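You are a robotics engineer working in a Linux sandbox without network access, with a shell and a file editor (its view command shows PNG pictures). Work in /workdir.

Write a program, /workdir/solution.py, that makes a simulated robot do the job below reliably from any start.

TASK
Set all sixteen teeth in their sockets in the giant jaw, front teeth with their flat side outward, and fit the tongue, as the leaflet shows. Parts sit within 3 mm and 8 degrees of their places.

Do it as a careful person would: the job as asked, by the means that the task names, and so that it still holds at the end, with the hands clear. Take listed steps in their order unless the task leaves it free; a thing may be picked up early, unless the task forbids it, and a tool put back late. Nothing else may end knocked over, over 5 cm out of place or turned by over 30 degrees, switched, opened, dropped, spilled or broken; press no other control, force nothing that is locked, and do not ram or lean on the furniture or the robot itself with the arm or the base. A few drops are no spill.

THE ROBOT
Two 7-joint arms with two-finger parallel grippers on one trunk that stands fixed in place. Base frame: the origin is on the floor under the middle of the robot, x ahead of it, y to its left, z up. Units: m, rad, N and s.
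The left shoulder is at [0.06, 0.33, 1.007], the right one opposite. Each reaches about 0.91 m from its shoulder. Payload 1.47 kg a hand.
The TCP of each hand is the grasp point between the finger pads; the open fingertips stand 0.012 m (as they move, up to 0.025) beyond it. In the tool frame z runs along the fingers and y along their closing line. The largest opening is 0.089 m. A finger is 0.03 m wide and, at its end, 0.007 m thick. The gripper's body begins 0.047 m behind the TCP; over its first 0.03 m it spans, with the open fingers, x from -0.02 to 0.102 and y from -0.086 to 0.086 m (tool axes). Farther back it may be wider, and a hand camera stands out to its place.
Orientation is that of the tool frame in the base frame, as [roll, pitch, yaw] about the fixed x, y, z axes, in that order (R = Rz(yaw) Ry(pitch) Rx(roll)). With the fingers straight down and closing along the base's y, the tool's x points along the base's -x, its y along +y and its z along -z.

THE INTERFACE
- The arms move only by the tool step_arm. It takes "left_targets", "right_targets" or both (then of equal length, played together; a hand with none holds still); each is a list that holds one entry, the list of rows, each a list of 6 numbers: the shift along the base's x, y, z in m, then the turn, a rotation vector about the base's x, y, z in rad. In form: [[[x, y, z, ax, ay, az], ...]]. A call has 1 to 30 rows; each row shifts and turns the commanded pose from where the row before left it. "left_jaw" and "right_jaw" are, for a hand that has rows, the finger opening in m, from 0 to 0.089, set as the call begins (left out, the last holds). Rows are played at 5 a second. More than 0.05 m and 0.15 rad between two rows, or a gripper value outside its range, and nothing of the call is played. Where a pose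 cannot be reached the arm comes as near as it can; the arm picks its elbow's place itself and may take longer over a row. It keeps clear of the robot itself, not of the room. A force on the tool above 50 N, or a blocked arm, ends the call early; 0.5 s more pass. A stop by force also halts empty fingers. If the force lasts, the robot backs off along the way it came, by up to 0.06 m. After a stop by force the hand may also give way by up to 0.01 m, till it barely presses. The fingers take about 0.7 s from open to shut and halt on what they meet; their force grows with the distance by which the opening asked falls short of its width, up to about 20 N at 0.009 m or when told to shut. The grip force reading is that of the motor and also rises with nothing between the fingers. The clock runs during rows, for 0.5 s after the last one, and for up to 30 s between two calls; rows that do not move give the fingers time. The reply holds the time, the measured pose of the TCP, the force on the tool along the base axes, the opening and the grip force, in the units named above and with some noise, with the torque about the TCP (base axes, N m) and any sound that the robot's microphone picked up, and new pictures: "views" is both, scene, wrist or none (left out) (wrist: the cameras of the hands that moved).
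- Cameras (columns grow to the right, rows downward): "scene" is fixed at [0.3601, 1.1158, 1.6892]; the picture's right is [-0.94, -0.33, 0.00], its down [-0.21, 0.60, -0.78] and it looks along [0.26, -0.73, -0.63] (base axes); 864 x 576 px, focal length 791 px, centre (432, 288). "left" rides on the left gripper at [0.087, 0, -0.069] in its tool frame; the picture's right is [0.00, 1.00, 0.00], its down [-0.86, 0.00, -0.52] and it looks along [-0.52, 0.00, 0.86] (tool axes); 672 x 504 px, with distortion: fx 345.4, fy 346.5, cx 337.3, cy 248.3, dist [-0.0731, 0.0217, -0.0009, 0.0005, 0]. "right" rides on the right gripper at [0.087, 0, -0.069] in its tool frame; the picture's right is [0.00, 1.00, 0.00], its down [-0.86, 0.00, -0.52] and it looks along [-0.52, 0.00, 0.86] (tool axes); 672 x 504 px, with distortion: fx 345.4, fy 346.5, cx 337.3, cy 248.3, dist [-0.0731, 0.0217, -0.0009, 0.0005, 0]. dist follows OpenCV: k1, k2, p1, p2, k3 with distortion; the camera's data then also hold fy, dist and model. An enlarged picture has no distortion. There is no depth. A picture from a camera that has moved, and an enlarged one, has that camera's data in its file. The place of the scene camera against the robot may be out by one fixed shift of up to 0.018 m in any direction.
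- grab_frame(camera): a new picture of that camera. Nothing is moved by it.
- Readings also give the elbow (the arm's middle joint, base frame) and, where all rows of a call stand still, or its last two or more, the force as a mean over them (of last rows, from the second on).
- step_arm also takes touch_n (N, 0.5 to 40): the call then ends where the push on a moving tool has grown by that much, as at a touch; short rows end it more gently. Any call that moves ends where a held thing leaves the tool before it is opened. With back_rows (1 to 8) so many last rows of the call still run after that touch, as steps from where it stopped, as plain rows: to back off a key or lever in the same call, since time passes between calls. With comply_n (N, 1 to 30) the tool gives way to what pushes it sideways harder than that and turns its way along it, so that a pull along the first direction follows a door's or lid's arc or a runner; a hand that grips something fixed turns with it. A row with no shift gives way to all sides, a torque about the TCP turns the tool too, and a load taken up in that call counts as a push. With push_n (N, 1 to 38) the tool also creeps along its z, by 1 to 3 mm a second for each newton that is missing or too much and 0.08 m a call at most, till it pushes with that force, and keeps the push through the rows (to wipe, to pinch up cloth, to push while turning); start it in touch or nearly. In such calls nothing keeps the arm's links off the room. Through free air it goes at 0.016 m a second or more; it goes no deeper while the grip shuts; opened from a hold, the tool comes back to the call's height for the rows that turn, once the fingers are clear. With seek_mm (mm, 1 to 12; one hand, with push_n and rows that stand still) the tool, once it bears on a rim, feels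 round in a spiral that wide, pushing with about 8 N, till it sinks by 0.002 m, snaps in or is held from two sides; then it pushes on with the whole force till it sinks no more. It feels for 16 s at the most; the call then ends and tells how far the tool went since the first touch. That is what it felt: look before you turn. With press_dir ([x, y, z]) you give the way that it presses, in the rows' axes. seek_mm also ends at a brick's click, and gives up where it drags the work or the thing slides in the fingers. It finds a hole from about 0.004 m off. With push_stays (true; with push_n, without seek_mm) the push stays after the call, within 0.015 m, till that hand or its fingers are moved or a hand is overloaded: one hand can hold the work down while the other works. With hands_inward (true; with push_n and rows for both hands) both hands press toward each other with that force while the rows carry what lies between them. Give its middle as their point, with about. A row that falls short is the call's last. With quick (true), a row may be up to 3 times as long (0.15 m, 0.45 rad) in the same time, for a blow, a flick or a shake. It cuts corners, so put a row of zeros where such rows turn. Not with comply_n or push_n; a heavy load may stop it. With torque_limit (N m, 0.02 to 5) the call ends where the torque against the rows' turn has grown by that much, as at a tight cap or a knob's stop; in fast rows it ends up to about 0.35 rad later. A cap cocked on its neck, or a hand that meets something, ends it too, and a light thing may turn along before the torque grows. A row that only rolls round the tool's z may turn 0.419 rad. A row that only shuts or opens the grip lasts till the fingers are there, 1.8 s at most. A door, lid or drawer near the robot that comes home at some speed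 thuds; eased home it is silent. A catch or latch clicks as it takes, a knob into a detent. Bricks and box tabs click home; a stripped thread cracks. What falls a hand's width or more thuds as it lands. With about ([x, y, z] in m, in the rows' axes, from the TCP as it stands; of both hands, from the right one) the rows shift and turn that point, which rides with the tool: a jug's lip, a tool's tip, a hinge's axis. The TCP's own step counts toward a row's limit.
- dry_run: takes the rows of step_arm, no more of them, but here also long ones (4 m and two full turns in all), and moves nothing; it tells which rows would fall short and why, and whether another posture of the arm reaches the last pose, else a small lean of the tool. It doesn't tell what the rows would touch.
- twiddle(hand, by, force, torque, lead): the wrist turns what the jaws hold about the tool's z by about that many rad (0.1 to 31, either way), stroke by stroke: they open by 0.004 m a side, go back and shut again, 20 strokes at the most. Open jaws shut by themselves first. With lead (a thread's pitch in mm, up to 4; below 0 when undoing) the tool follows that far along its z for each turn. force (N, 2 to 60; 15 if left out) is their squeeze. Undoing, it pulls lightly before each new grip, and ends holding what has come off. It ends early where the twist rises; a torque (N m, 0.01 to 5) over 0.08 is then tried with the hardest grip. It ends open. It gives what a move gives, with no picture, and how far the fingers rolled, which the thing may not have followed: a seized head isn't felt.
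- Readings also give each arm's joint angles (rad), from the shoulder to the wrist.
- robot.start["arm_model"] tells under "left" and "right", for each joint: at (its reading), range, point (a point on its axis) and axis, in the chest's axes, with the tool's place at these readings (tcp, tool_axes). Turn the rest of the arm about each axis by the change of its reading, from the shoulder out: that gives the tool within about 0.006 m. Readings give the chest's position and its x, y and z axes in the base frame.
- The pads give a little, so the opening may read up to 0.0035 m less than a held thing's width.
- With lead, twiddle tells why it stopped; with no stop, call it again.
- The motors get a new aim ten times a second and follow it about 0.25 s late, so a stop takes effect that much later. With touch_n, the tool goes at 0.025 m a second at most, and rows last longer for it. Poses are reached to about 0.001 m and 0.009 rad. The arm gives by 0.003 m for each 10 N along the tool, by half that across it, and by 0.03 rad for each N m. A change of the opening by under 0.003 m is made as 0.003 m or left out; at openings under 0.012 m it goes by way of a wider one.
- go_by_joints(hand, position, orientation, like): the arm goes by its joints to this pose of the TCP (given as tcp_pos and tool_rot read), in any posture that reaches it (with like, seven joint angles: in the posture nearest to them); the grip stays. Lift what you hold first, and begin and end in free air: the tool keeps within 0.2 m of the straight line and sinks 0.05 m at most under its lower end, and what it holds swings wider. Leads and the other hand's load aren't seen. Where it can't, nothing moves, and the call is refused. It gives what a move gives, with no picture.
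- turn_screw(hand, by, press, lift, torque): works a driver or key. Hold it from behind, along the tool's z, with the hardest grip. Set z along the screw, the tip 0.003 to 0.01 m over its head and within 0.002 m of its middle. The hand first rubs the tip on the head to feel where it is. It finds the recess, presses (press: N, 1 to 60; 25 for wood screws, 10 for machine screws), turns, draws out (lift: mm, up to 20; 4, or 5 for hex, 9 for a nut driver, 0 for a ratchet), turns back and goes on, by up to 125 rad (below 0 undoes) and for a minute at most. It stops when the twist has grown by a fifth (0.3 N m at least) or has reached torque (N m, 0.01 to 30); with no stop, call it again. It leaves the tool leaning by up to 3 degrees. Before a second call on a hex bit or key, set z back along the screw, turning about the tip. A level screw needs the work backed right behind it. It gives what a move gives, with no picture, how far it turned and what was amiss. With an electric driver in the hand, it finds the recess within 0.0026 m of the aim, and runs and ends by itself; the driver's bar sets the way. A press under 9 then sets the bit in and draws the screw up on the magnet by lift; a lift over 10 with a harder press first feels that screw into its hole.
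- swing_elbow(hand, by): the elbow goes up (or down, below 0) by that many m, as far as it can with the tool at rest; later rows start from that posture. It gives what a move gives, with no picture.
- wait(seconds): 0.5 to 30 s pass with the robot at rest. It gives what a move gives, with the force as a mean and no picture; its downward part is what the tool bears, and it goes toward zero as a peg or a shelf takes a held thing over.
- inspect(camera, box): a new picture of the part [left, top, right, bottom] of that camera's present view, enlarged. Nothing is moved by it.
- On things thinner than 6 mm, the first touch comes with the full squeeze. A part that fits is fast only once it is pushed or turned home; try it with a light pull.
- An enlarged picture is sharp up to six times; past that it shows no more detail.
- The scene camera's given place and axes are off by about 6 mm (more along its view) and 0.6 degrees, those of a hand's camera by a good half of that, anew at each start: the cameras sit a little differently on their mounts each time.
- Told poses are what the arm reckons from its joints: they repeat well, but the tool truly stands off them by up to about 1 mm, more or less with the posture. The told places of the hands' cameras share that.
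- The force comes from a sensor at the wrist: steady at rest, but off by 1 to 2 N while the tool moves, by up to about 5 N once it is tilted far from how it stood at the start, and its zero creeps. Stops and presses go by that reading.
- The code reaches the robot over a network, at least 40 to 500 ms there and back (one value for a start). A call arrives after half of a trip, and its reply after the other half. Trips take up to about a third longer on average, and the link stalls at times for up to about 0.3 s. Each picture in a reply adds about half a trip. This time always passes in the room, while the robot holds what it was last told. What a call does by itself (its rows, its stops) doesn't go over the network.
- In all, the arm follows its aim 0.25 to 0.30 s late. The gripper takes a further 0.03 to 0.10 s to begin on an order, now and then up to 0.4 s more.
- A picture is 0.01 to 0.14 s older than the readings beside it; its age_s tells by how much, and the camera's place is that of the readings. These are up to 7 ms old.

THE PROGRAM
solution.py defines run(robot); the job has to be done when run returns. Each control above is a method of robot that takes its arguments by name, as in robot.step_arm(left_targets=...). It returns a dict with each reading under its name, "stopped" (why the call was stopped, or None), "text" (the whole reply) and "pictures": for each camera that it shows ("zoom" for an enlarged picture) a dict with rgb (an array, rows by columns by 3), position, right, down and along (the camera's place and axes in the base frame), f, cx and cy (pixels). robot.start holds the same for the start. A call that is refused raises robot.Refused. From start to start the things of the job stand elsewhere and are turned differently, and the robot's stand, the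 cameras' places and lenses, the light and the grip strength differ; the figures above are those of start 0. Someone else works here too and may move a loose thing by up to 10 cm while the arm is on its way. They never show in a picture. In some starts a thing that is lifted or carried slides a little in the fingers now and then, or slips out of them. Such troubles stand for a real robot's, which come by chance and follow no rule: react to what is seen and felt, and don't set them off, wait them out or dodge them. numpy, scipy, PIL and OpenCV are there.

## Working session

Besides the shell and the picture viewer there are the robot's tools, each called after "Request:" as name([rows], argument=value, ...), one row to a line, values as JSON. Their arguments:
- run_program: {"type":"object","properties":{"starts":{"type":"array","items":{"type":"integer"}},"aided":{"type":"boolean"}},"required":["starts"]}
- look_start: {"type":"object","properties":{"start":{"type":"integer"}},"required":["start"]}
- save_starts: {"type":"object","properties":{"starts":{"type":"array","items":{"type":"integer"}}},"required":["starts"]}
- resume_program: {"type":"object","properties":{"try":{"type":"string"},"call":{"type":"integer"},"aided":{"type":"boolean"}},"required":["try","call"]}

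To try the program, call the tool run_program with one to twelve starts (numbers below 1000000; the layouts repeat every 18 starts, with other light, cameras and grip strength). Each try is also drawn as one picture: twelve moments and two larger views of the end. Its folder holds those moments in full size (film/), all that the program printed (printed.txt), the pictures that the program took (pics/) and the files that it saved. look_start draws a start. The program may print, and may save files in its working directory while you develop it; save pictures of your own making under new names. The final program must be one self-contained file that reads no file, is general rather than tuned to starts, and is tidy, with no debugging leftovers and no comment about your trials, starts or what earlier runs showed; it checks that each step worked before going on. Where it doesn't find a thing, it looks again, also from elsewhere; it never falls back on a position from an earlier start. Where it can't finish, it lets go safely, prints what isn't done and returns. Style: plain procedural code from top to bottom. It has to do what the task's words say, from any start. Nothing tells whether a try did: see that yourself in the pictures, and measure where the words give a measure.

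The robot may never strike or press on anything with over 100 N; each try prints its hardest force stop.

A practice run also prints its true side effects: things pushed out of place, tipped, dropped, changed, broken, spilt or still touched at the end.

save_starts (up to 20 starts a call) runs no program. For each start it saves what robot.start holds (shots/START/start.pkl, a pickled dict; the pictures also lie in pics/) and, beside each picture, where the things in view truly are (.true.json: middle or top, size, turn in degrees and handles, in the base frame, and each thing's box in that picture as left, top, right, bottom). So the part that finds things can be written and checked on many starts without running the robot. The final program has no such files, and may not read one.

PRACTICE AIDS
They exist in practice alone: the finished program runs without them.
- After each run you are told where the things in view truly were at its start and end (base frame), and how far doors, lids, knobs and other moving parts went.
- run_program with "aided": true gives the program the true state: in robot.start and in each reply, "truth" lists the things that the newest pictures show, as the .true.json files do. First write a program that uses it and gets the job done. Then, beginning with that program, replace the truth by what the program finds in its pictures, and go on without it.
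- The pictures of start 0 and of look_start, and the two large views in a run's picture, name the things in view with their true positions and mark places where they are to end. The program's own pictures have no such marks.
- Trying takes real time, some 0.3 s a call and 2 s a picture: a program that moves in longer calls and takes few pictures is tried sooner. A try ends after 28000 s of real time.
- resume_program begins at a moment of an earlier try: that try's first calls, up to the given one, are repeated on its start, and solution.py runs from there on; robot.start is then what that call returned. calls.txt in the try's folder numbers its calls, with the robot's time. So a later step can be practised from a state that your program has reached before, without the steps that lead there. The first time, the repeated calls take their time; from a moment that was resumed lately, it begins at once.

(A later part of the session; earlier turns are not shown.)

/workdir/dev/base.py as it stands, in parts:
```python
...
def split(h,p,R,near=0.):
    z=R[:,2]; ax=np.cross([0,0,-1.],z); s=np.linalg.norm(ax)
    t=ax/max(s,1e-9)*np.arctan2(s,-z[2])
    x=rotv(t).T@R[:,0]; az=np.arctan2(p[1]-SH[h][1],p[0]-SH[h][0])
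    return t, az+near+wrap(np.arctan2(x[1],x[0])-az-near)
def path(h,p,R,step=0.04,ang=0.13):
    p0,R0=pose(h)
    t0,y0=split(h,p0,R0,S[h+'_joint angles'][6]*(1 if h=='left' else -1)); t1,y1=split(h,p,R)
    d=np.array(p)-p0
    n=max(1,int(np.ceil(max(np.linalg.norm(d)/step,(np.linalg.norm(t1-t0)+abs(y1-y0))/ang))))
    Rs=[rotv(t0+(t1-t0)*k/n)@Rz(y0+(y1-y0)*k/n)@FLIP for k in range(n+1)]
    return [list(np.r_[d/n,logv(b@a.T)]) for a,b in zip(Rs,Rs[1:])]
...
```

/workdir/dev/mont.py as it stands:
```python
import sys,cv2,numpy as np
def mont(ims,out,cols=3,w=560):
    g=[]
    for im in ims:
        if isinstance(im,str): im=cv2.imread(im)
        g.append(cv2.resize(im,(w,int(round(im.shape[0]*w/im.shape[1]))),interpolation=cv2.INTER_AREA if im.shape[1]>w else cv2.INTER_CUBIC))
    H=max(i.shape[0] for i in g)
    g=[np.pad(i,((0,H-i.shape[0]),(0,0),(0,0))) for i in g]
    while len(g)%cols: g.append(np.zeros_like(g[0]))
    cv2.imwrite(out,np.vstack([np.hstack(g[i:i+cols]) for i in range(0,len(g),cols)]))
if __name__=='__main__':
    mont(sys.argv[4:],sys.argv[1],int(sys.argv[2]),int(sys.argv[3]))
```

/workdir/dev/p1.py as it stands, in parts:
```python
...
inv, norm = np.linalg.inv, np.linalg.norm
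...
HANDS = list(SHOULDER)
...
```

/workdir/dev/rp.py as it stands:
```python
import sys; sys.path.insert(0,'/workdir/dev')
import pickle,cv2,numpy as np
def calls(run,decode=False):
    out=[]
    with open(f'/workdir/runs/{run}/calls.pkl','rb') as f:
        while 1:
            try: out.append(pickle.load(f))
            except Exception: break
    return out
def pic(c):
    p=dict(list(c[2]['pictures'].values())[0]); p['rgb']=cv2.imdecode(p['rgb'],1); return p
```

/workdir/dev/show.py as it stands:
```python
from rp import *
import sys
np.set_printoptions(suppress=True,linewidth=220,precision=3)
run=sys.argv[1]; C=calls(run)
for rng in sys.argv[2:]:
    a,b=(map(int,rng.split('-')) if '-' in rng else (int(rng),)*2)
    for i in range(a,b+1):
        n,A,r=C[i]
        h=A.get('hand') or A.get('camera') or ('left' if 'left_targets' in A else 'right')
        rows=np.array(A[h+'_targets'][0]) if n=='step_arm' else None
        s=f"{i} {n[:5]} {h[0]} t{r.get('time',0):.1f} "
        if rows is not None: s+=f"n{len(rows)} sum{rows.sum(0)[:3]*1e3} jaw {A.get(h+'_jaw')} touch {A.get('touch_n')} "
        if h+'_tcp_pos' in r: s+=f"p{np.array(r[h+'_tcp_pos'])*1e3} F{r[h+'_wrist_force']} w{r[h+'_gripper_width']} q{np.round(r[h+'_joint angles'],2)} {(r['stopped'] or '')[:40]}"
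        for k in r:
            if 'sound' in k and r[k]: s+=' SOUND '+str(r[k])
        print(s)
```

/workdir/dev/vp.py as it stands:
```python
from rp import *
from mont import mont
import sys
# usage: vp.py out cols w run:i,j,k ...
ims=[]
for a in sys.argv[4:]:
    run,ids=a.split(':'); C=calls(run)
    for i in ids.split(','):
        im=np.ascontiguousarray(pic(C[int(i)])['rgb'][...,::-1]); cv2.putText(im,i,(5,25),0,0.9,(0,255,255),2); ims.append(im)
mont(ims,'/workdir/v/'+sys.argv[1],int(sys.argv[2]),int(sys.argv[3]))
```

View /workdir/v/a.png

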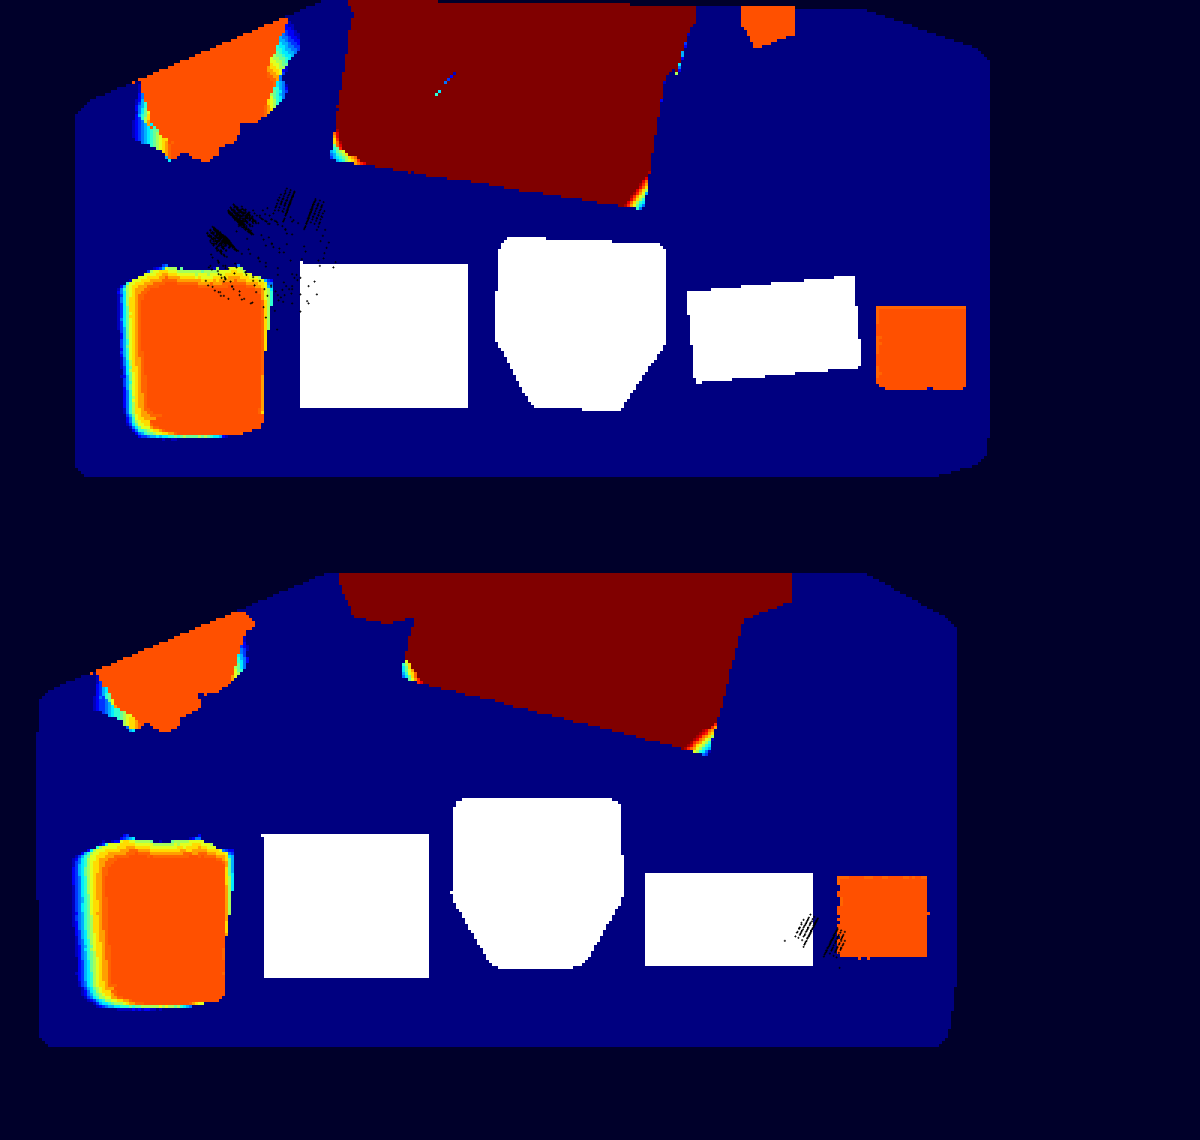

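```bash
cd /workdir/dev; cat > t9.py <<'E'
# things that changed place while not held
from rp import *
from p1 import *
import glob
np.set_printoptions(suppress=True,linewidth=200,precision=0)
for run in sorted(d.split('/')[-1] for a in sys.argv[1:] for d in glob.glob(f'/workdir/runs/{a}*')):
  C=calls(run); S={}; known=[]; out=[]; rel=[]; names=set()
  for i,(n,a,r0) in enumerate(C):
    S.update(r0)
    for h in HANDS:
        if n=='step_arm' and (a.get(h+'_jaw') or 0)>0 and len(a[h+'_targets'][0])==4 and not np.any(a[h+'_targets']): rel.append((i,np.array(S[h+'_tcp_pos'])))
        if n=='step_arm' and a.get(h+'_jaw')==0: rel.append((i,np.array(S[h+'_tcp_pos'])))
    if r0.get('truth') and r0['pictures']:
        for t in r0['truth']:
            c=np.array(t['centre']); names.add(t['name'])
            if any(norm(c-S[h+'_tcp_pos'])<0.06 and S[h+'_grasp_force']>3 for h in HANDS): continue
            same=[k for k in known if k['name']==t['name']]
            d=min([norm(c-k['centre']) for k in same],default=9)
            if d>0.004:
                if i>40 and same and not any(norm(c-p)<0.045 and i-j<30 for j,p in rel[-2:]): out.append(f"{i} {t['name'][:8]} {c*1e3-[0,0,740]} t{t.get('tilt')} d{d*1e3:.0f}")
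                known.append(t)
  print(run,'; '.join(out[:14]))
print(names)
E
python t9.py 012 013 014; python show.py 014_start22 228-231 290-293 | cut -c1-230;  python show.py 014_start21 311-314| cut -c1-230
```

```text
012_start5 214 incisor  [543. 525.   6.] t84 d153; 590 incisor  [1000. -441. -734.] t83 d880; 826 premolar [1034.  499. -671.] t80 d799
012_start7 389 molar to [ 104. -700. -728.] t76 d1080
013_start2 
013_start5 
013_start6 
013_start8 
014_start18 467 molar to [846. 578.  12.] t77 d89
014_start19 
014_start21 318 premolar [663. 276.   9.] t80 d67
014_start22 235 canine t [825. 516.  11.] t92 d55; 297 canine t [919. 502.   8.] t82 d95
014_start25 
014_start28 
{'molar tooth', 'incisor tooth', 'canine tooth', 'premolar tooth', 'giant jaw'}
228 step_ l t349.7 n4 sum[0. 0. 0.] jaw 0.0 touch None p[770.8 509.6 799.8] F[0.3, 0.4, 0.8] w0.0219 q[-0.14  1.07 -0.1   0.93 -0.18  1.03 -1.98] 
229 step_ l t351.2 n4 sum[ 0.  0. 30.] jaw None touch None p[770.5 509.7 830.2] F[0.0, 0.4, 0.3] w0.0157 q[-0.14  1.03 -0.09  0.91 -0.18  1.08 -1.99] 
230 step_ l t351.7 n30 sum[ -76.64  -280.494   44.781] jaw None touch None p[770.4 509.7 830.7] F[-0.6, 0.1, 0.0] w0.0 q[-0.14  1.03 -0.09  0.91 -0.18  1.09 -1.99] stopped in row 1 (left hand): the held t
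231 go_by r t353.6 p[ 554.3 -438.1  959.1] F[0.0, -0.2, -0.2] w0.0305 q[-0.23 -0.16  0.02  2.62  0.07 -0.06 -0.06] 
290 step_ l t434.3 n4 sum[0. 0. 0.] jaw 0.0 touch None p[833.7 510.7 770.7] F[0.0, 0.2, -0.2] w0.0219 q[-0.48  1.24  0.33  0.89  0.3   0.68 -1.1 ] 
291 step_ l t435.9 n4 sum[ 0.  0. 30.] jaw None touch None p[832.5 510.7 800.2] F[-0.1, 0.4, -0.6] w0.0219 q[-0.48  1.18  0.33  0.92  0.3   0.7  -1.08] 
292 step_ l t437.8 n30 sum[-246.105 -246.892   89.8  ] jaw None touch None p[826.2 503.1 890.4] F[0.0, 0.4, -0.2] w0.0 q[-0.48  1.02  0.32  0.93  0.27  0.86 -1.03] stopped in row 5 (left hand): the held t
293 go_by r t440.3 p[ 554.3 -554.   959.7] F[-0.1, -0.3, -0.4] w0.0151 q[-0.4  -0.04 -0.02  2.49  0.06 -0.05 -0.06] 
311 step_ l t446.4 n4 sum[0. 0. 0.] jaw 0.0 touch None p[704.9 356.1 797.6] F[0.1, 0.5, 0.1] w0.0248 q[ 0.06  0.79 -0.09  1.4  -0.07  0.96  1.61] 
312 step_ l t447.8 n4 sum[ 0.  0. 30.] jaw None touch None p[704.9 356.  827.9] F[0.0, 0.6, -0.9] w0.0248 q[ 0.06  0.74 -0.09  1.38 -0.07  1.02  1.6 ] 
313 step_ l t450.9 n17 sum[  20.578 -112.311   44.898] jaw None touch None p[722.3 263.  890.1] F[0.0, 0.4, -0.3] w0.0 q[ 0.02  0.68  0.15  1.33 -0.19  1.06  0.8 ] stopped in row 13 (left hand): the held 
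314 go_by r t453.3 p[ 553.7 -435.7  960.2] F[1.0, 0.8, 1.6] w0.0144 q[-0.23 -0.16  0.04  2.62  0.07 -0.06 -0.05] 
```

```bash
cd /workdir; grep -h -A1 "plan cost" runs/014_start22/log.txt | grep -v '^--' | paste - - | sed 's/  */ /g' | cut -c1-150 | awk '{$6="";$7="";print}' | head -40; grep -h PLAN runs/01[34]*/log.txt | awk '$4!="tongue"{print $4,"p"$7,"d"$11}' | sort | uniq -c | awk '{printf "%s:%s,%s,%s; ",$1,$2,$3,$4}'
```

```text
76 99 plan cost 1.4   PLAN incisor left pinch 2 across 0 deep 12 lean 23>23 jaw 0 lift 1.0
106 140 plan cost 1.0   PLAN incisor left pinch 1 across -8 deep 8 lean 0>0 jaw 2 lift 1.0
129 177 plan cost 4.3   PLAN incisor left pinch 1 across -8 deep 5.5 lean 37>37 jaw 1 lift 4.0
152 212 plan cost 15.5   PLAN incisor left pinch 1 across -11 deep 3.5 lean 58>23 4 None lift 1.0
165 233 plan cost 20.9   PLAN incisor left pinch 1 across 8 deep 3.5 lean 10>2 table None lift 1.0
185 273 plan cost inf   look inc [569.2 53.2 7.6] tilt 84 yaw 61 sc 1.08/0.93 moved 0.1 0 | true inc d [ 1.5 0.8 -0.3] tilt 84 yaw -12
192 286 plan cost inf   look can [ 660.1 -158.4 47.4] tilt 0 yaw 176 sc 0.92/0.86 moved 1.5 3 | true can d [-0.2 1.4 -0.3] tilt 0 yaw -180
200 306 plan cost 1.7   PLAN canine right pinch 2 across 4 deep 8 lean 23>23 jaw 5 lift 1.0
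223 340 plan cost 4.7   PLAN canine left pinch 1 across -11 deep 5.5 lean 15>15 jaw 4 lift 1.0
285 419 plan cost 27.9   PLAN canine left pinch 2 across -11 deep 5.5 lean 35>47 table None lift 1.0
347 501 plan cost inf   look can [928.9 492.6 10.5] tilt 82 yaw -131 sc 0.97/0.81 moved 0.3 2 | true can d [ 0.3 1.3 -0.7] tilt 82 yaw 164
354 515 plan cost inf   look pre [619.8 -12.8 38.2] tilt 0 yaw 89 sc 1.08/0.90 moved 0.6 1 | true pre d [ 0.2 0.8 -0.3] tilt 0 yaw 89
362 534 plan cost 0.1   PLAN premolar left pinch 0 across 0 deep 8 lean 0>0 jaw 6 lift 1.0
385 570 plan cost 0.5   PLAN premolar left pinch 0 across -4 deep 8 lean 0>0 jaw 8 lift 1.0
407 602 plan cost 0.6   PLAN premolar left pinch 1 across -4 deep 8 lean 7>8 jaw 7 lift 1.0
430 637 plan cost 2.9   PLAN premolar left pinch 1 across -4 deep 8 lean 30>30 jaw 9 lift 1.0
453 672 plan cost 0.5   PLAN molar left pinch 1 across 0 deep 8 lean 8>8 jaw 10 lift 1.0
475 705 plan cost 0.9   PLAN molar left pinch 1 across -8 deep 8 lean 15>15 jaw 11 lift 1.0
498 742 plan cost 1.1   PLAN molar left pinch 1 across -8 deep 8 lean 22>23 jaw 12 lift 1.0
521 777 plan cost 1.2   PLAN molar left pinch 1 across -8 deep 8 lean 23>23 jaw 13 lift 1.0
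544 816 plan cost 4.2   PLAN molar left pinch 1 across -8 deep 8 lean 45>45 jaw 14 lift 1.0
568 857 plan cost 6.3   PLAN molar right pinch 0 across 0 deep 8 lean 15>15 5 None lift 1.0
589 888 plan cost 1.7   PLAN molar left pinch 1 across -8 deep 8 lean 30>30 jaw 15 lift 1.0
612 925 plan cost 2.1   PLAN tongue left pinch 2 across -4 deep 8 lean 18>18 jaw 16 lift 1.0
662 997 plan cost 30.6   PLAN incisor right pinch 6 across -11 deep 3.5 lean 2>68 table None lift 1.0
684 1044 plan cost 12.3   PLAN incisor left pinch 2 across 8 deep 5.5 lean 44>38 4 None lift 1.0
705 1077 plan cost 4.2   PLAN incisor left pinch 1 across 8 deep 5.5 lean 15>15 jaw 3 lift 8.0
5:canine,p0,d8; 1:canine,p1,d5.5; 13:canine,p1,d8; 1:canine,p2,d5.5; 1:canine,p2,d8; 3:incisor,p1,d3.5; 9:incisor,p1,d5.5; 31:incisor,p1,d8; 3:incisor,p2,d12; 2:incisor,p2,d5.5; 1:incisor,p2,d8; 1:incisor,p6,d3.5; 1:molar,p0,d12; 3:molar,p0,d3.5; 3:molar,p0,d8; 1:molar,p1,d3.5; 58:molar,p1,d8; 11:molar,p2,d5.5; 16:molar,p2,d8; 19:premolar,p0,d8; 1:premolar,p1,d5.5; 20:premolar,p1,d8; 1:premolar,p3,d3.5; 
```

```bash
cd /workdir; grep -n "pre \[7[12]" -A2 runs/014_start19/log.txt | head -12 | cut -c1-170; cd dev; python - <<'E'
from rp import *
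C=calls('014_start19')
print([i for i,c in enumerate(C) if c[0]=='inspect' and 55<i<75])
E
python vp.py a.png 3 420 014_start19:63,65,67
```

```text
3:  68    84 look pre [713.3  95.8  13. ] tilt 79 yaw 169 sc 0.85/0.73 moved 1.0 6 | true pre d [0.2 0.4 0.6] tilt 79 yaw 169
4-  75    91 look inc [620.   93.4  40.3] tilt 0 yaw 13 sc 1.11/0.96 moved 1.0 7 | true inc d [ 0.2 -0.4 -0.3] tilt 0 yaw 13
5-  75    91 plan cost 0.4
--
86: 277   383 look pre [713.1  96.1  13.1] tilt 80 yaw 163 sc 0.98/0.86 moved 0.4 2 | true pre d [0.4 0.2 0.1] tilt 79 yaw 169
87- 277   383 plan cost inf
88: 284   397 look pre [712.9  96.   13.3] tilt 79 yaw 164 sc 0.97/0.85 moved 0.3 0 | true pre d [0.6 0.3 0. ] tilt 79 yaw 169
89- 284   397 plan cost inf
90- 291   410 look mol [643.7 402.6  41.7] tilt 0 yaw 180 sc 0.99/0.93 moved 0.4 0 | true mol d [0.3 0.4 0.2] tilt 0 yaw -180
[57, 60, 64, 66, 68, 71, 73]Traceback (most recent call last):
  File "/workdir/dev/vp.py", line 9, in <module>
    im=np.ascontiguousarray(pic(C[int(i)])['rgb'][...,::-1]); cv2.putText(im,i,(5,25),0,0.9,(0,255,255),2); ims.append(im)
                            ~~~^^^^^^^^^^^
  File "/workdir/dev/rp.py", line 11, in pic
    p=dict(list(c[2]['pictures'].values())[0]); p['rgb']=cv2.imdecode(p['rgb'],1); return p
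           ~~~~~~~~~~~~~~~~~~~~~~~~~~~~~~~^^^
IndexError: list index out of range
```

```bash
cd /workdir/dev; python - <<'E'
from rp import *
C=calls('014_start22')
print([i for i,c in enumerate(C) if c[0]=='inspect' and (170<i<193 or 335<i<350)])
E
python vp.py a.png 3 420 014_start19:64,66,68; cp ../v/a.png ../v/a1.png; python mont.py ../v/a2.png 2 630 ../runs/014_start22/film/05* ../runs/014_start22/film/08*; python - <<'E'
import cv2,numpy as np
a=cv2.imread('/workdir/v/a1.png'); b=cv2.imread('/workdir/v/a2.png'); cv2.imwrite('/workdir/v/a.png',np.vstack([a,b]))
E
```

```text
[173, 181, 183, 185, 188, 190, 192, 336, 338, 340, 343, 345, 347]
```

View /workdir/v/a.png

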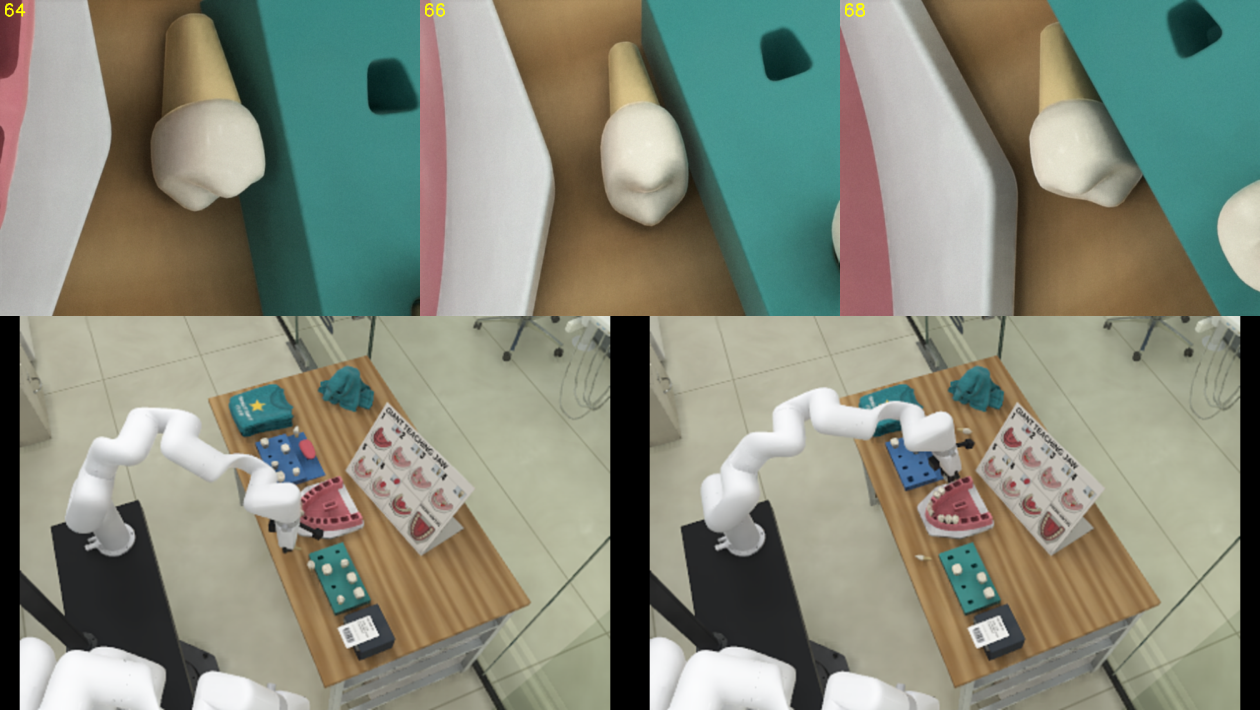

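```bash
cd /workdir; ls v | head -40; python - <<'E'
import sys; sys.path.insert(0,'dev')
from rp import *
from mont import mont
C=calls('014_start19')
ims=[np.ascontiguousarray(pic(C[i])['rgb'][...,::-1]) for i in range(1,20) if C[i][0]=='grab_frame']
print(len(ims))
E
ls runs/002_start12/pics | head -30
```

```text
a.png
a1.png
a2.png
b.png
sheet0.png
sheet1.png
sheet2.png
sheet3.png
sheet4.png
11
000_left.json
000_left.png
000_right.json
000_right.png
000_scene.json
000_scene.png
001_zoom.json
001_zoom.png
002_zoom.json
002_zoom.png
003_zoom.json
003_zoom.png
004_zoom.json
004_zoom.png
005_zoom.json
005_zoom.png
006_zoom.json
006_zoom.png
007_zoom.json
007_zoom.png
```

```bash
cd /workdir; python - <<'E'
import sys; sys.path.insert(0,'dev')
from rp import *
from mont import mont
import glob
fs=sorted(glob.glob('runs/002_start12/pics/*zoom.png'))[:12]
mont(fs,'v/a.png',4,300)
E
```

```text
(no output)
```

View /workdir/v/a.png

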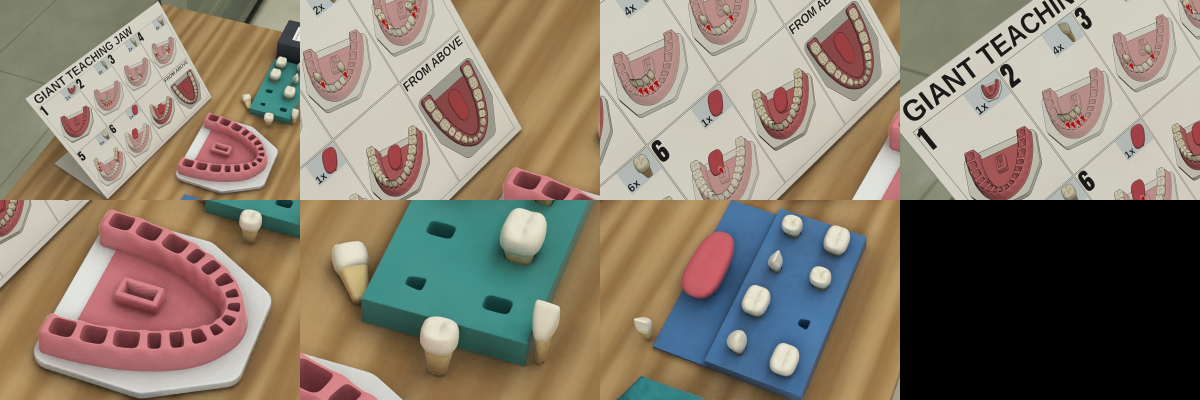

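```bash
cd /workdir; cat > solution.py <<'E'
import numpy as np
def run(robot):
    h='right'
    def tooth(p):
        r=robot.grab_frame(camera=h); t=min([t for t in r['truth'] if 'tooth' in t['name']],key=lambda t:np.linalg.norm(np.array(t['centre'])-p)); return np.array(t['centre']),t['tilt'],t['yaw']
    def go(p,**k):
        d=np.array(p)-robot.wait(seconds=0.5)[h+'_tcp_pos']; n=int(np.linalg.norm(d)/k.pop('step',0.02))+1
        r=robot.step_arm(**{h+'_targets':[[list(d/n)+[0,0,0]]*n]},**k); print('  ',r['stopped'] and r['stopped'][:60],r[h+'_tcp_pos'],r[h+'_wrist_force'],r[h+'_gripper_width']); return r
    robot.go_by_joints(hand='left',position=[0.45,0.5,1.05],orientation=[3.142,0,3.142])
    robot.go_by_joints(hand=h,position=[0.713,0.096,0.9],orientation=[3.142,-0.4,0.0],like=[0.5,0.9,0,1.2,0,0.6,0.5])
    c,ti,ya=tooth([0.726,0.094,0.751]); print(c,ti,ya)
    off=np.array([-0.0242*np.sin(.4)+0.015*np.cos(.4),0,0.0242*np.cos(.4)+0.015*np.sin(.4)])
    for move,kw in (([-0.03,0.004,0],dict(push_n=3,press_dir=[0,0,-1])),([-0.03,0.008,0],{}),([0,0.02,0],dict(push_n=3,press_dir=[0,0,-1])),([-0.015,-0.015,0],dict(push_n=6,press_dir=[0,0,-1]))):
        a=np.radians(ya-90); top=c+[0.012*np.cos(a),0.012*np.sin(a),0]; top[2]=0.764
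        go(top+off+[0,0,0.02],right_jaw=0)
        r=go(top+off-[0,0,0.006],step=0.003,touch_n=3); p=np.array(r[h+'_tcp_pos'])
        if not kw: p[2]-=0.002
        try: r=go(p+move,step=0.004,**kw)
        except robot.Refused as e: print(e)
        go(np.array(r[h+'_tcp_pos'])+[0,0,0.06])
        c1,ti,ya=tooth(c+move); print(move,kw,'->',(c1-c).round(3),ti,ya); c=c1
E
```

```text
(no output)
```

Request:
run_program(starts=[19], aided=true)

```text
start 19: the program ran to its end; ended at 55 s after 39 calls; force stops 0; side effects: none; picture: runs/017_start19/film.png
truly, at the start (base frame, m): giant jaw middle [0.74, 0.23, 0.762], turned -90.0 degrees; incisor tooth middle [0.644, 0.513, 0.772], turned -90.0 degrees; incisor tooth middle [0.753, 0.587, 0.772], turned 78.0 degrees; incisor tooth middle [0.62, -0.058, 0.767], turned 139.0 degrees; incisor tooth middle [0.62, 0.093, 0.767], turned 103.0 degrees; canine tooth middle [0.704, 0.568, 0.774], turned -90.0 degrees; canine tooth middle [0.664, -0.11, 0.774], turned -90.0 degrees; premolar tooth middle [0.644, 0.457, 0.77], turned -90.0 degrees; premolar tooth middle [0.704, 0.403, 0.77], turned -90.0 degrees; premolar tooth middle [0.665, 0.055, 0.77], turned -90.0 degrees; premolar tooth middle [0.726, 0.094, 0.751], turned -101.0 degrees; molar tooth middle [0.644, 0.568, 0.769], turned -90.0 degrees; molar tooth middle [0.644, 0.403, 0.769], turned -90.0 degrees; molar tooth middle [0.704, 0.513, 0.769], turned -90.0 degrees; molar tooth middle [0.665, 0.0, 0.769], turned -90.0 degrees; molar tooth middle [0.724, -0.055, 0.769], turned -90.0 degrees
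truly, at the end (base frame, m): giant jaw middle [0.74, 0.23, 0.762], turned -90.0 degrees; incisor tooth middle [0.644, 0.513, 0.772], turned -90.0 degrees; incisor tooth middle [0.753, 0.587, 0.772], turned 78.0 degrees; incisor tooth middle [0.62, -0.058, 0.767], turned 139.0 degrees; incisor tooth middle [0.62, 0.093, 0.767], turned 103.0 degrees; canine tooth middle [0.704, 0.568, 0.774], turned -90.0 degrees; canine tooth middle [0.659, -0.124, 0.774], turned -90.0 degrees; premolar tooth middle [0.644, 0.457, 0.77], turned -90.0 degrees; premolar tooth middle [0.704, 0.403, 0.77], turned -90.0 degrees; premolar tooth middle [0.659, 0.041, 0.77], turned -90.0 degrees; premolar tooth middle [0.734, 0.104, 0.748], turned -5.0 degrees; molar tooth middle [0.644, 0.568, 0.769], turned -90.0 degrees; molar tooth middle [0.644, 0.403, 0.769], turned -90.0 degrees; molar tooth middle [0.704, 0.513, 0.769], turned -90.0 degrees; molar tooth middle [0.659, -0.014, 0.769], turned -90.0 degrees; molar tooth middle [0.719, -0.068, 0.769], turned -90.0 degrees
[0.726 0.094 0.751] 79 -101.0
   None [0.7189, 0.0963, 0.8131] [-1.6, 0.2, -0.2] 0.0
   stopped in row 9 (right hand): the force on the tool changed [0.7184, 0.0967, 0.7937] [-1.2, -0.3, 0.2] 0.0
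   None [0.688, 0.1007, 0.788] [-1.3, -0.1, 0.1] 0.0
   None [0.687, 0.1014, 0.8481] [-1.5, -0.2, -0.5] 0.0
[-0.03, 0.004, 0] {'push_n': 3, 'press_dir': [0, 0, -1]} -> [0.003 0.001 0.   ] 79 -100.0
   None [0.7221, 0.0967, 0.8126] [-1.2, 0.0, 0.1] 0.0
   stopped in row 9 (right hand): the force on the tool changed [0.7222, 0.0977, 0.7937] [-1.5, -0.5, 0.7] 0.0
   None [0.6913, 0.1048, 0.7906] [-1.0, -0.4, -0.1] 0.0
   None [0.6916, 0.1053, 0.8503] [-1.0, -0.1, 0.1] 0.0
[-0.03, 0.008, 0] {} -> [ 0.005 -0.003  0.   ] 79 -100.0
   None [0.7266, 0.0938, 0.8121] [-1.5, -0.6, -0.1] 0.0
   stopped in row 9 (right hand): the force on the tool changed [0.7268, 0.0941, 0.7937] [-1.4, -0.4, 0.8] 0.0
   None [0.7262, 0.1122, 0.7921] [-0.9, 0.4, 2.4] 0.0
   None [0.7253, 0.1113, 0.8517] [-1.1, 0.1, 0.2] 0.0
[0, 0.02, 0] {'push_n': 3, 'press_dir': [0, 0, -1]} -> [ 0.001  0.01  -0.003] 79 1.0
   None [0.7408, 0.0912, 0.8119] [-1.2, -0.2, -0.3] 0.0
   None [0.7405, 0.0912, 0.7865] [-1.2, -0.2, 0.3] 0.0
   None [0.7267, 0.0772, 0.7803] [1.1, 2.4, 3.3] 0.0
   None [0.7256, 0.0756, 0.8354] [-1.4, 0.1, -0.3] 0.0
[-0.015, -0.015, 0] {'push_n': 6, 'press_dir': [0, 0, -1]} -> [-0.001  0.002  0.   ] 79 -5.0
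```

```bash
cd /workdir; cat > solution.py <<'E'
import numpy as np
def run(robot):
    h='right'
    def tooth(p):
        r=robot.grab_frame(camera=h); t=min([t for t in r['truth'] if 'tooth' in t['name']],key=lambda t:np.linalg.norm(np.array(t['centre'])-p)); return np.array(t['centre']),t['tilt'],t['yaw']
    def go(p,pre=0,**k):
        d=np.array(p)-robot.wait(seconds=0.5)[h+'_tcp_pos']; n=int(np.linalg.norm(d)/k.pop('step',0.02))+1
        r=robot.step_arm(**{h+'_targets':[[[0]*6]*pre+[list(d/n)+[0,0,0]]*n]},**k)
        if k: print('  ',r['stopped'] and r['stopped'][:20],r[h+'_tcp_pos'],r[h+'_wrist_force'])
        return r
    robot.go_by_joints(hand='left',position=[0.45,0.5,1.05],orientation=[3.142,0,3.142])
    robot.go_by_joints(hand=h,position=[0.713,0.096,0.9],orientation=[3.142,-0.4,0.0],like=[0.5,0.9,0,1.2,0,0.6,0.5])
    robot.step_arm(right_targets=[[[0]*6]*4],right_jaw=0)
    c,ti,ya=tooth([0.726,0.094,0.751]); print(c,ti,ya)
    off=np.array([-0.0242*np.sin(.4)+0.015*np.cos(.4),0,0.0242*np.cos(.4)+0.015*np.sin(.4)])
    P=dict(press_dir=[0,0,-1],pre=5)
    for move,along,kw in (([-0.02,0.002,0],0.011,dict(P,push_n=3)),([-0.02,0.003,0],0.011,dict(P,push_n=6)),([-0.02,0.003,0],-0.008,dict(P,push_n=3)),([0,0.015,0],0.011,dict(P,push_n=3))):
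        a=np.radians(ya-90); top=c+[along*np.cos(a),along*np.sin(a),0]; top[2]=0.764
        go(top+off+[0,0,0.02])
        r=go(top+off-[0,0,0.016],step=0.003,touch_n=3); p=np.array(r[h+'_tcp_pos'])
        r=go(p+move,step=0.002,**kw)
        go(np.array(r[h+'_tcp_pos'])+[0,0,0.06])
        c1,ti,ya=tooth(c+move); print(move,along,kw['push_n'],'->',(c1-c).round(3),ti,ya); c=c1
E
```

```text
(no output)
```

Request:
run_program(starts=[19], aided=true)

```text
start 19: the program ran to its end; ended at 64 s after 40 calls; force stops 0; side effects: none; picture: runs/018_start19/film.png
truly, at the start (base frame, m): giant jaw middle [0.74, 0.23, 0.762], turned -90.0 degrees; incisor tooth middle [0.644, 0.513, 0.772], turned -90.0 degrees; incisor tooth middle [0.753, 0.587, 0.772], turned 78.0 degrees; incisor tooth middle [0.62, -0.058, 0.767], turned 139.0 degrees; incisor tooth middle [0.62, 0.093, 0.767], turned 103.0 degrees; canine tooth middle [0.704, 0.568, 0.774], turned -90.0 degrees; canine tooth middle [0.664, -0.11, 0.774], turned -90.0 degrees; premolar tooth middle [0.644, 0.457, 0.77], turned -90.0 degrees; premolar tooth middle [0.704, 0.403, 0.77], turned -90.0 degrees; premolar tooth middle [0.665, 0.055, 0.77], turned -90.0 degrees; premolar tooth middle [0.726, 0.094, 0.751], turned -101.0 degrees; molar tooth middle [0.644, 0.568, 0.769], turned -90.0 degrees; molar tooth middle [0.644, 0.403, 0.769], turned -90.0 degrees; molar tooth middle [0.704, 0.513, 0.769], turned -90.0 degrees; molar tooth middle [0.665, 0.0, 0.769], turned -90.0 degrees; molar tooth middle [0.724, -0.055, 0.769], turned -90.0 degrees
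truly, at the end (base frame, m): giant jaw middle [0.74, 0.23, 0.762], turned -90.0 degrees; incisor tooth middle [0.644, 0.513, 0.772], turned -90.0 degrees; incisor tooth middle [0.753, 0.587, 0.772], turned 78.0 degrees; incisor tooth middle [0.62, -0.058, 0.767], turned 139.0 degrees; incisor tooth middle [0.62, 0.093, 0.767], turned 103.0 degrees; canine tooth middle [0.704, 0.568, 0.774], turned -90.0 degrees; canine tooth middle [0.664, -0.11, 0.774], turned -90.0 degrees; premolar tooth middle [0.644, 0.457, 0.77], turned -90.0 degrees; premolar tooth middle [0.704, 0.403, 0.77], turned -90.0 degrees; premolar tooth middle [0.665, 0.055, 0.77], turned -90.0 degrees; premolar tooth middle [0.73, 0.1, 0.752], turned -95.0 degrees; molar tooth middle [0.644, 0.568, 0.769], turned -90.0 degrees; molar tooth middle [0.644, 0.403, 0.769], turned -90.0 degrees; molar tooth middle [0.704, 0.513, 0.769], turned -90.0 degrees; molar tooth middle [0.665, 0.0, 0.769], turned -90.0 degrees; molar tooth middle [0.724, -0.055, 0.769], turned -90.0 degrees
[0.726 0.094 0.751] 79 -101.0
   stopped in row 10 (r [0.7198, 0.0962, 0.7938] [-1.4, 0.0, 0.7]
   None [0.6994, 0.0984, 0.7902] [-1.3, -0.3, 0.1]
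[-0.02, 0.002, 0] 0.011 3 -> [0.005 0.    0.   ] 79 -100.0
   stopped in row 9 (ri [0.7251, 0.096, 0.7935] [-1.0, -0.3, 0.7]
   None [0.7074, 0.099, 0.7916] [-0.6, -0.9, 4.4]
[-0.02, 0.003, 0] 0.011 6 -> [ 0.    -0.001  0.   ] 79 -91.0
   None [0.7419, 0.0921, 0.8122] [-1.1, -0.3, -0.2]
   None [0.7233, 0.0953, 0.7938] [0.4, -1.1, 4.7]
[-0.02, 0.003, 0] -0.008 3 -> [0.001 0.    0.   ] 79 -94.0
   stopped in row 10 (r [0.726, 0.0944, 0.7936] [-1.1, -0.2, 0.6]
   None [0.725, 0.1097, 0.7932] [-1.7, 0.3, 2.6]
[0, 0.015, 0] 0.011 3 -> [-0.002  0.007  0.001] 88 -95.0
```

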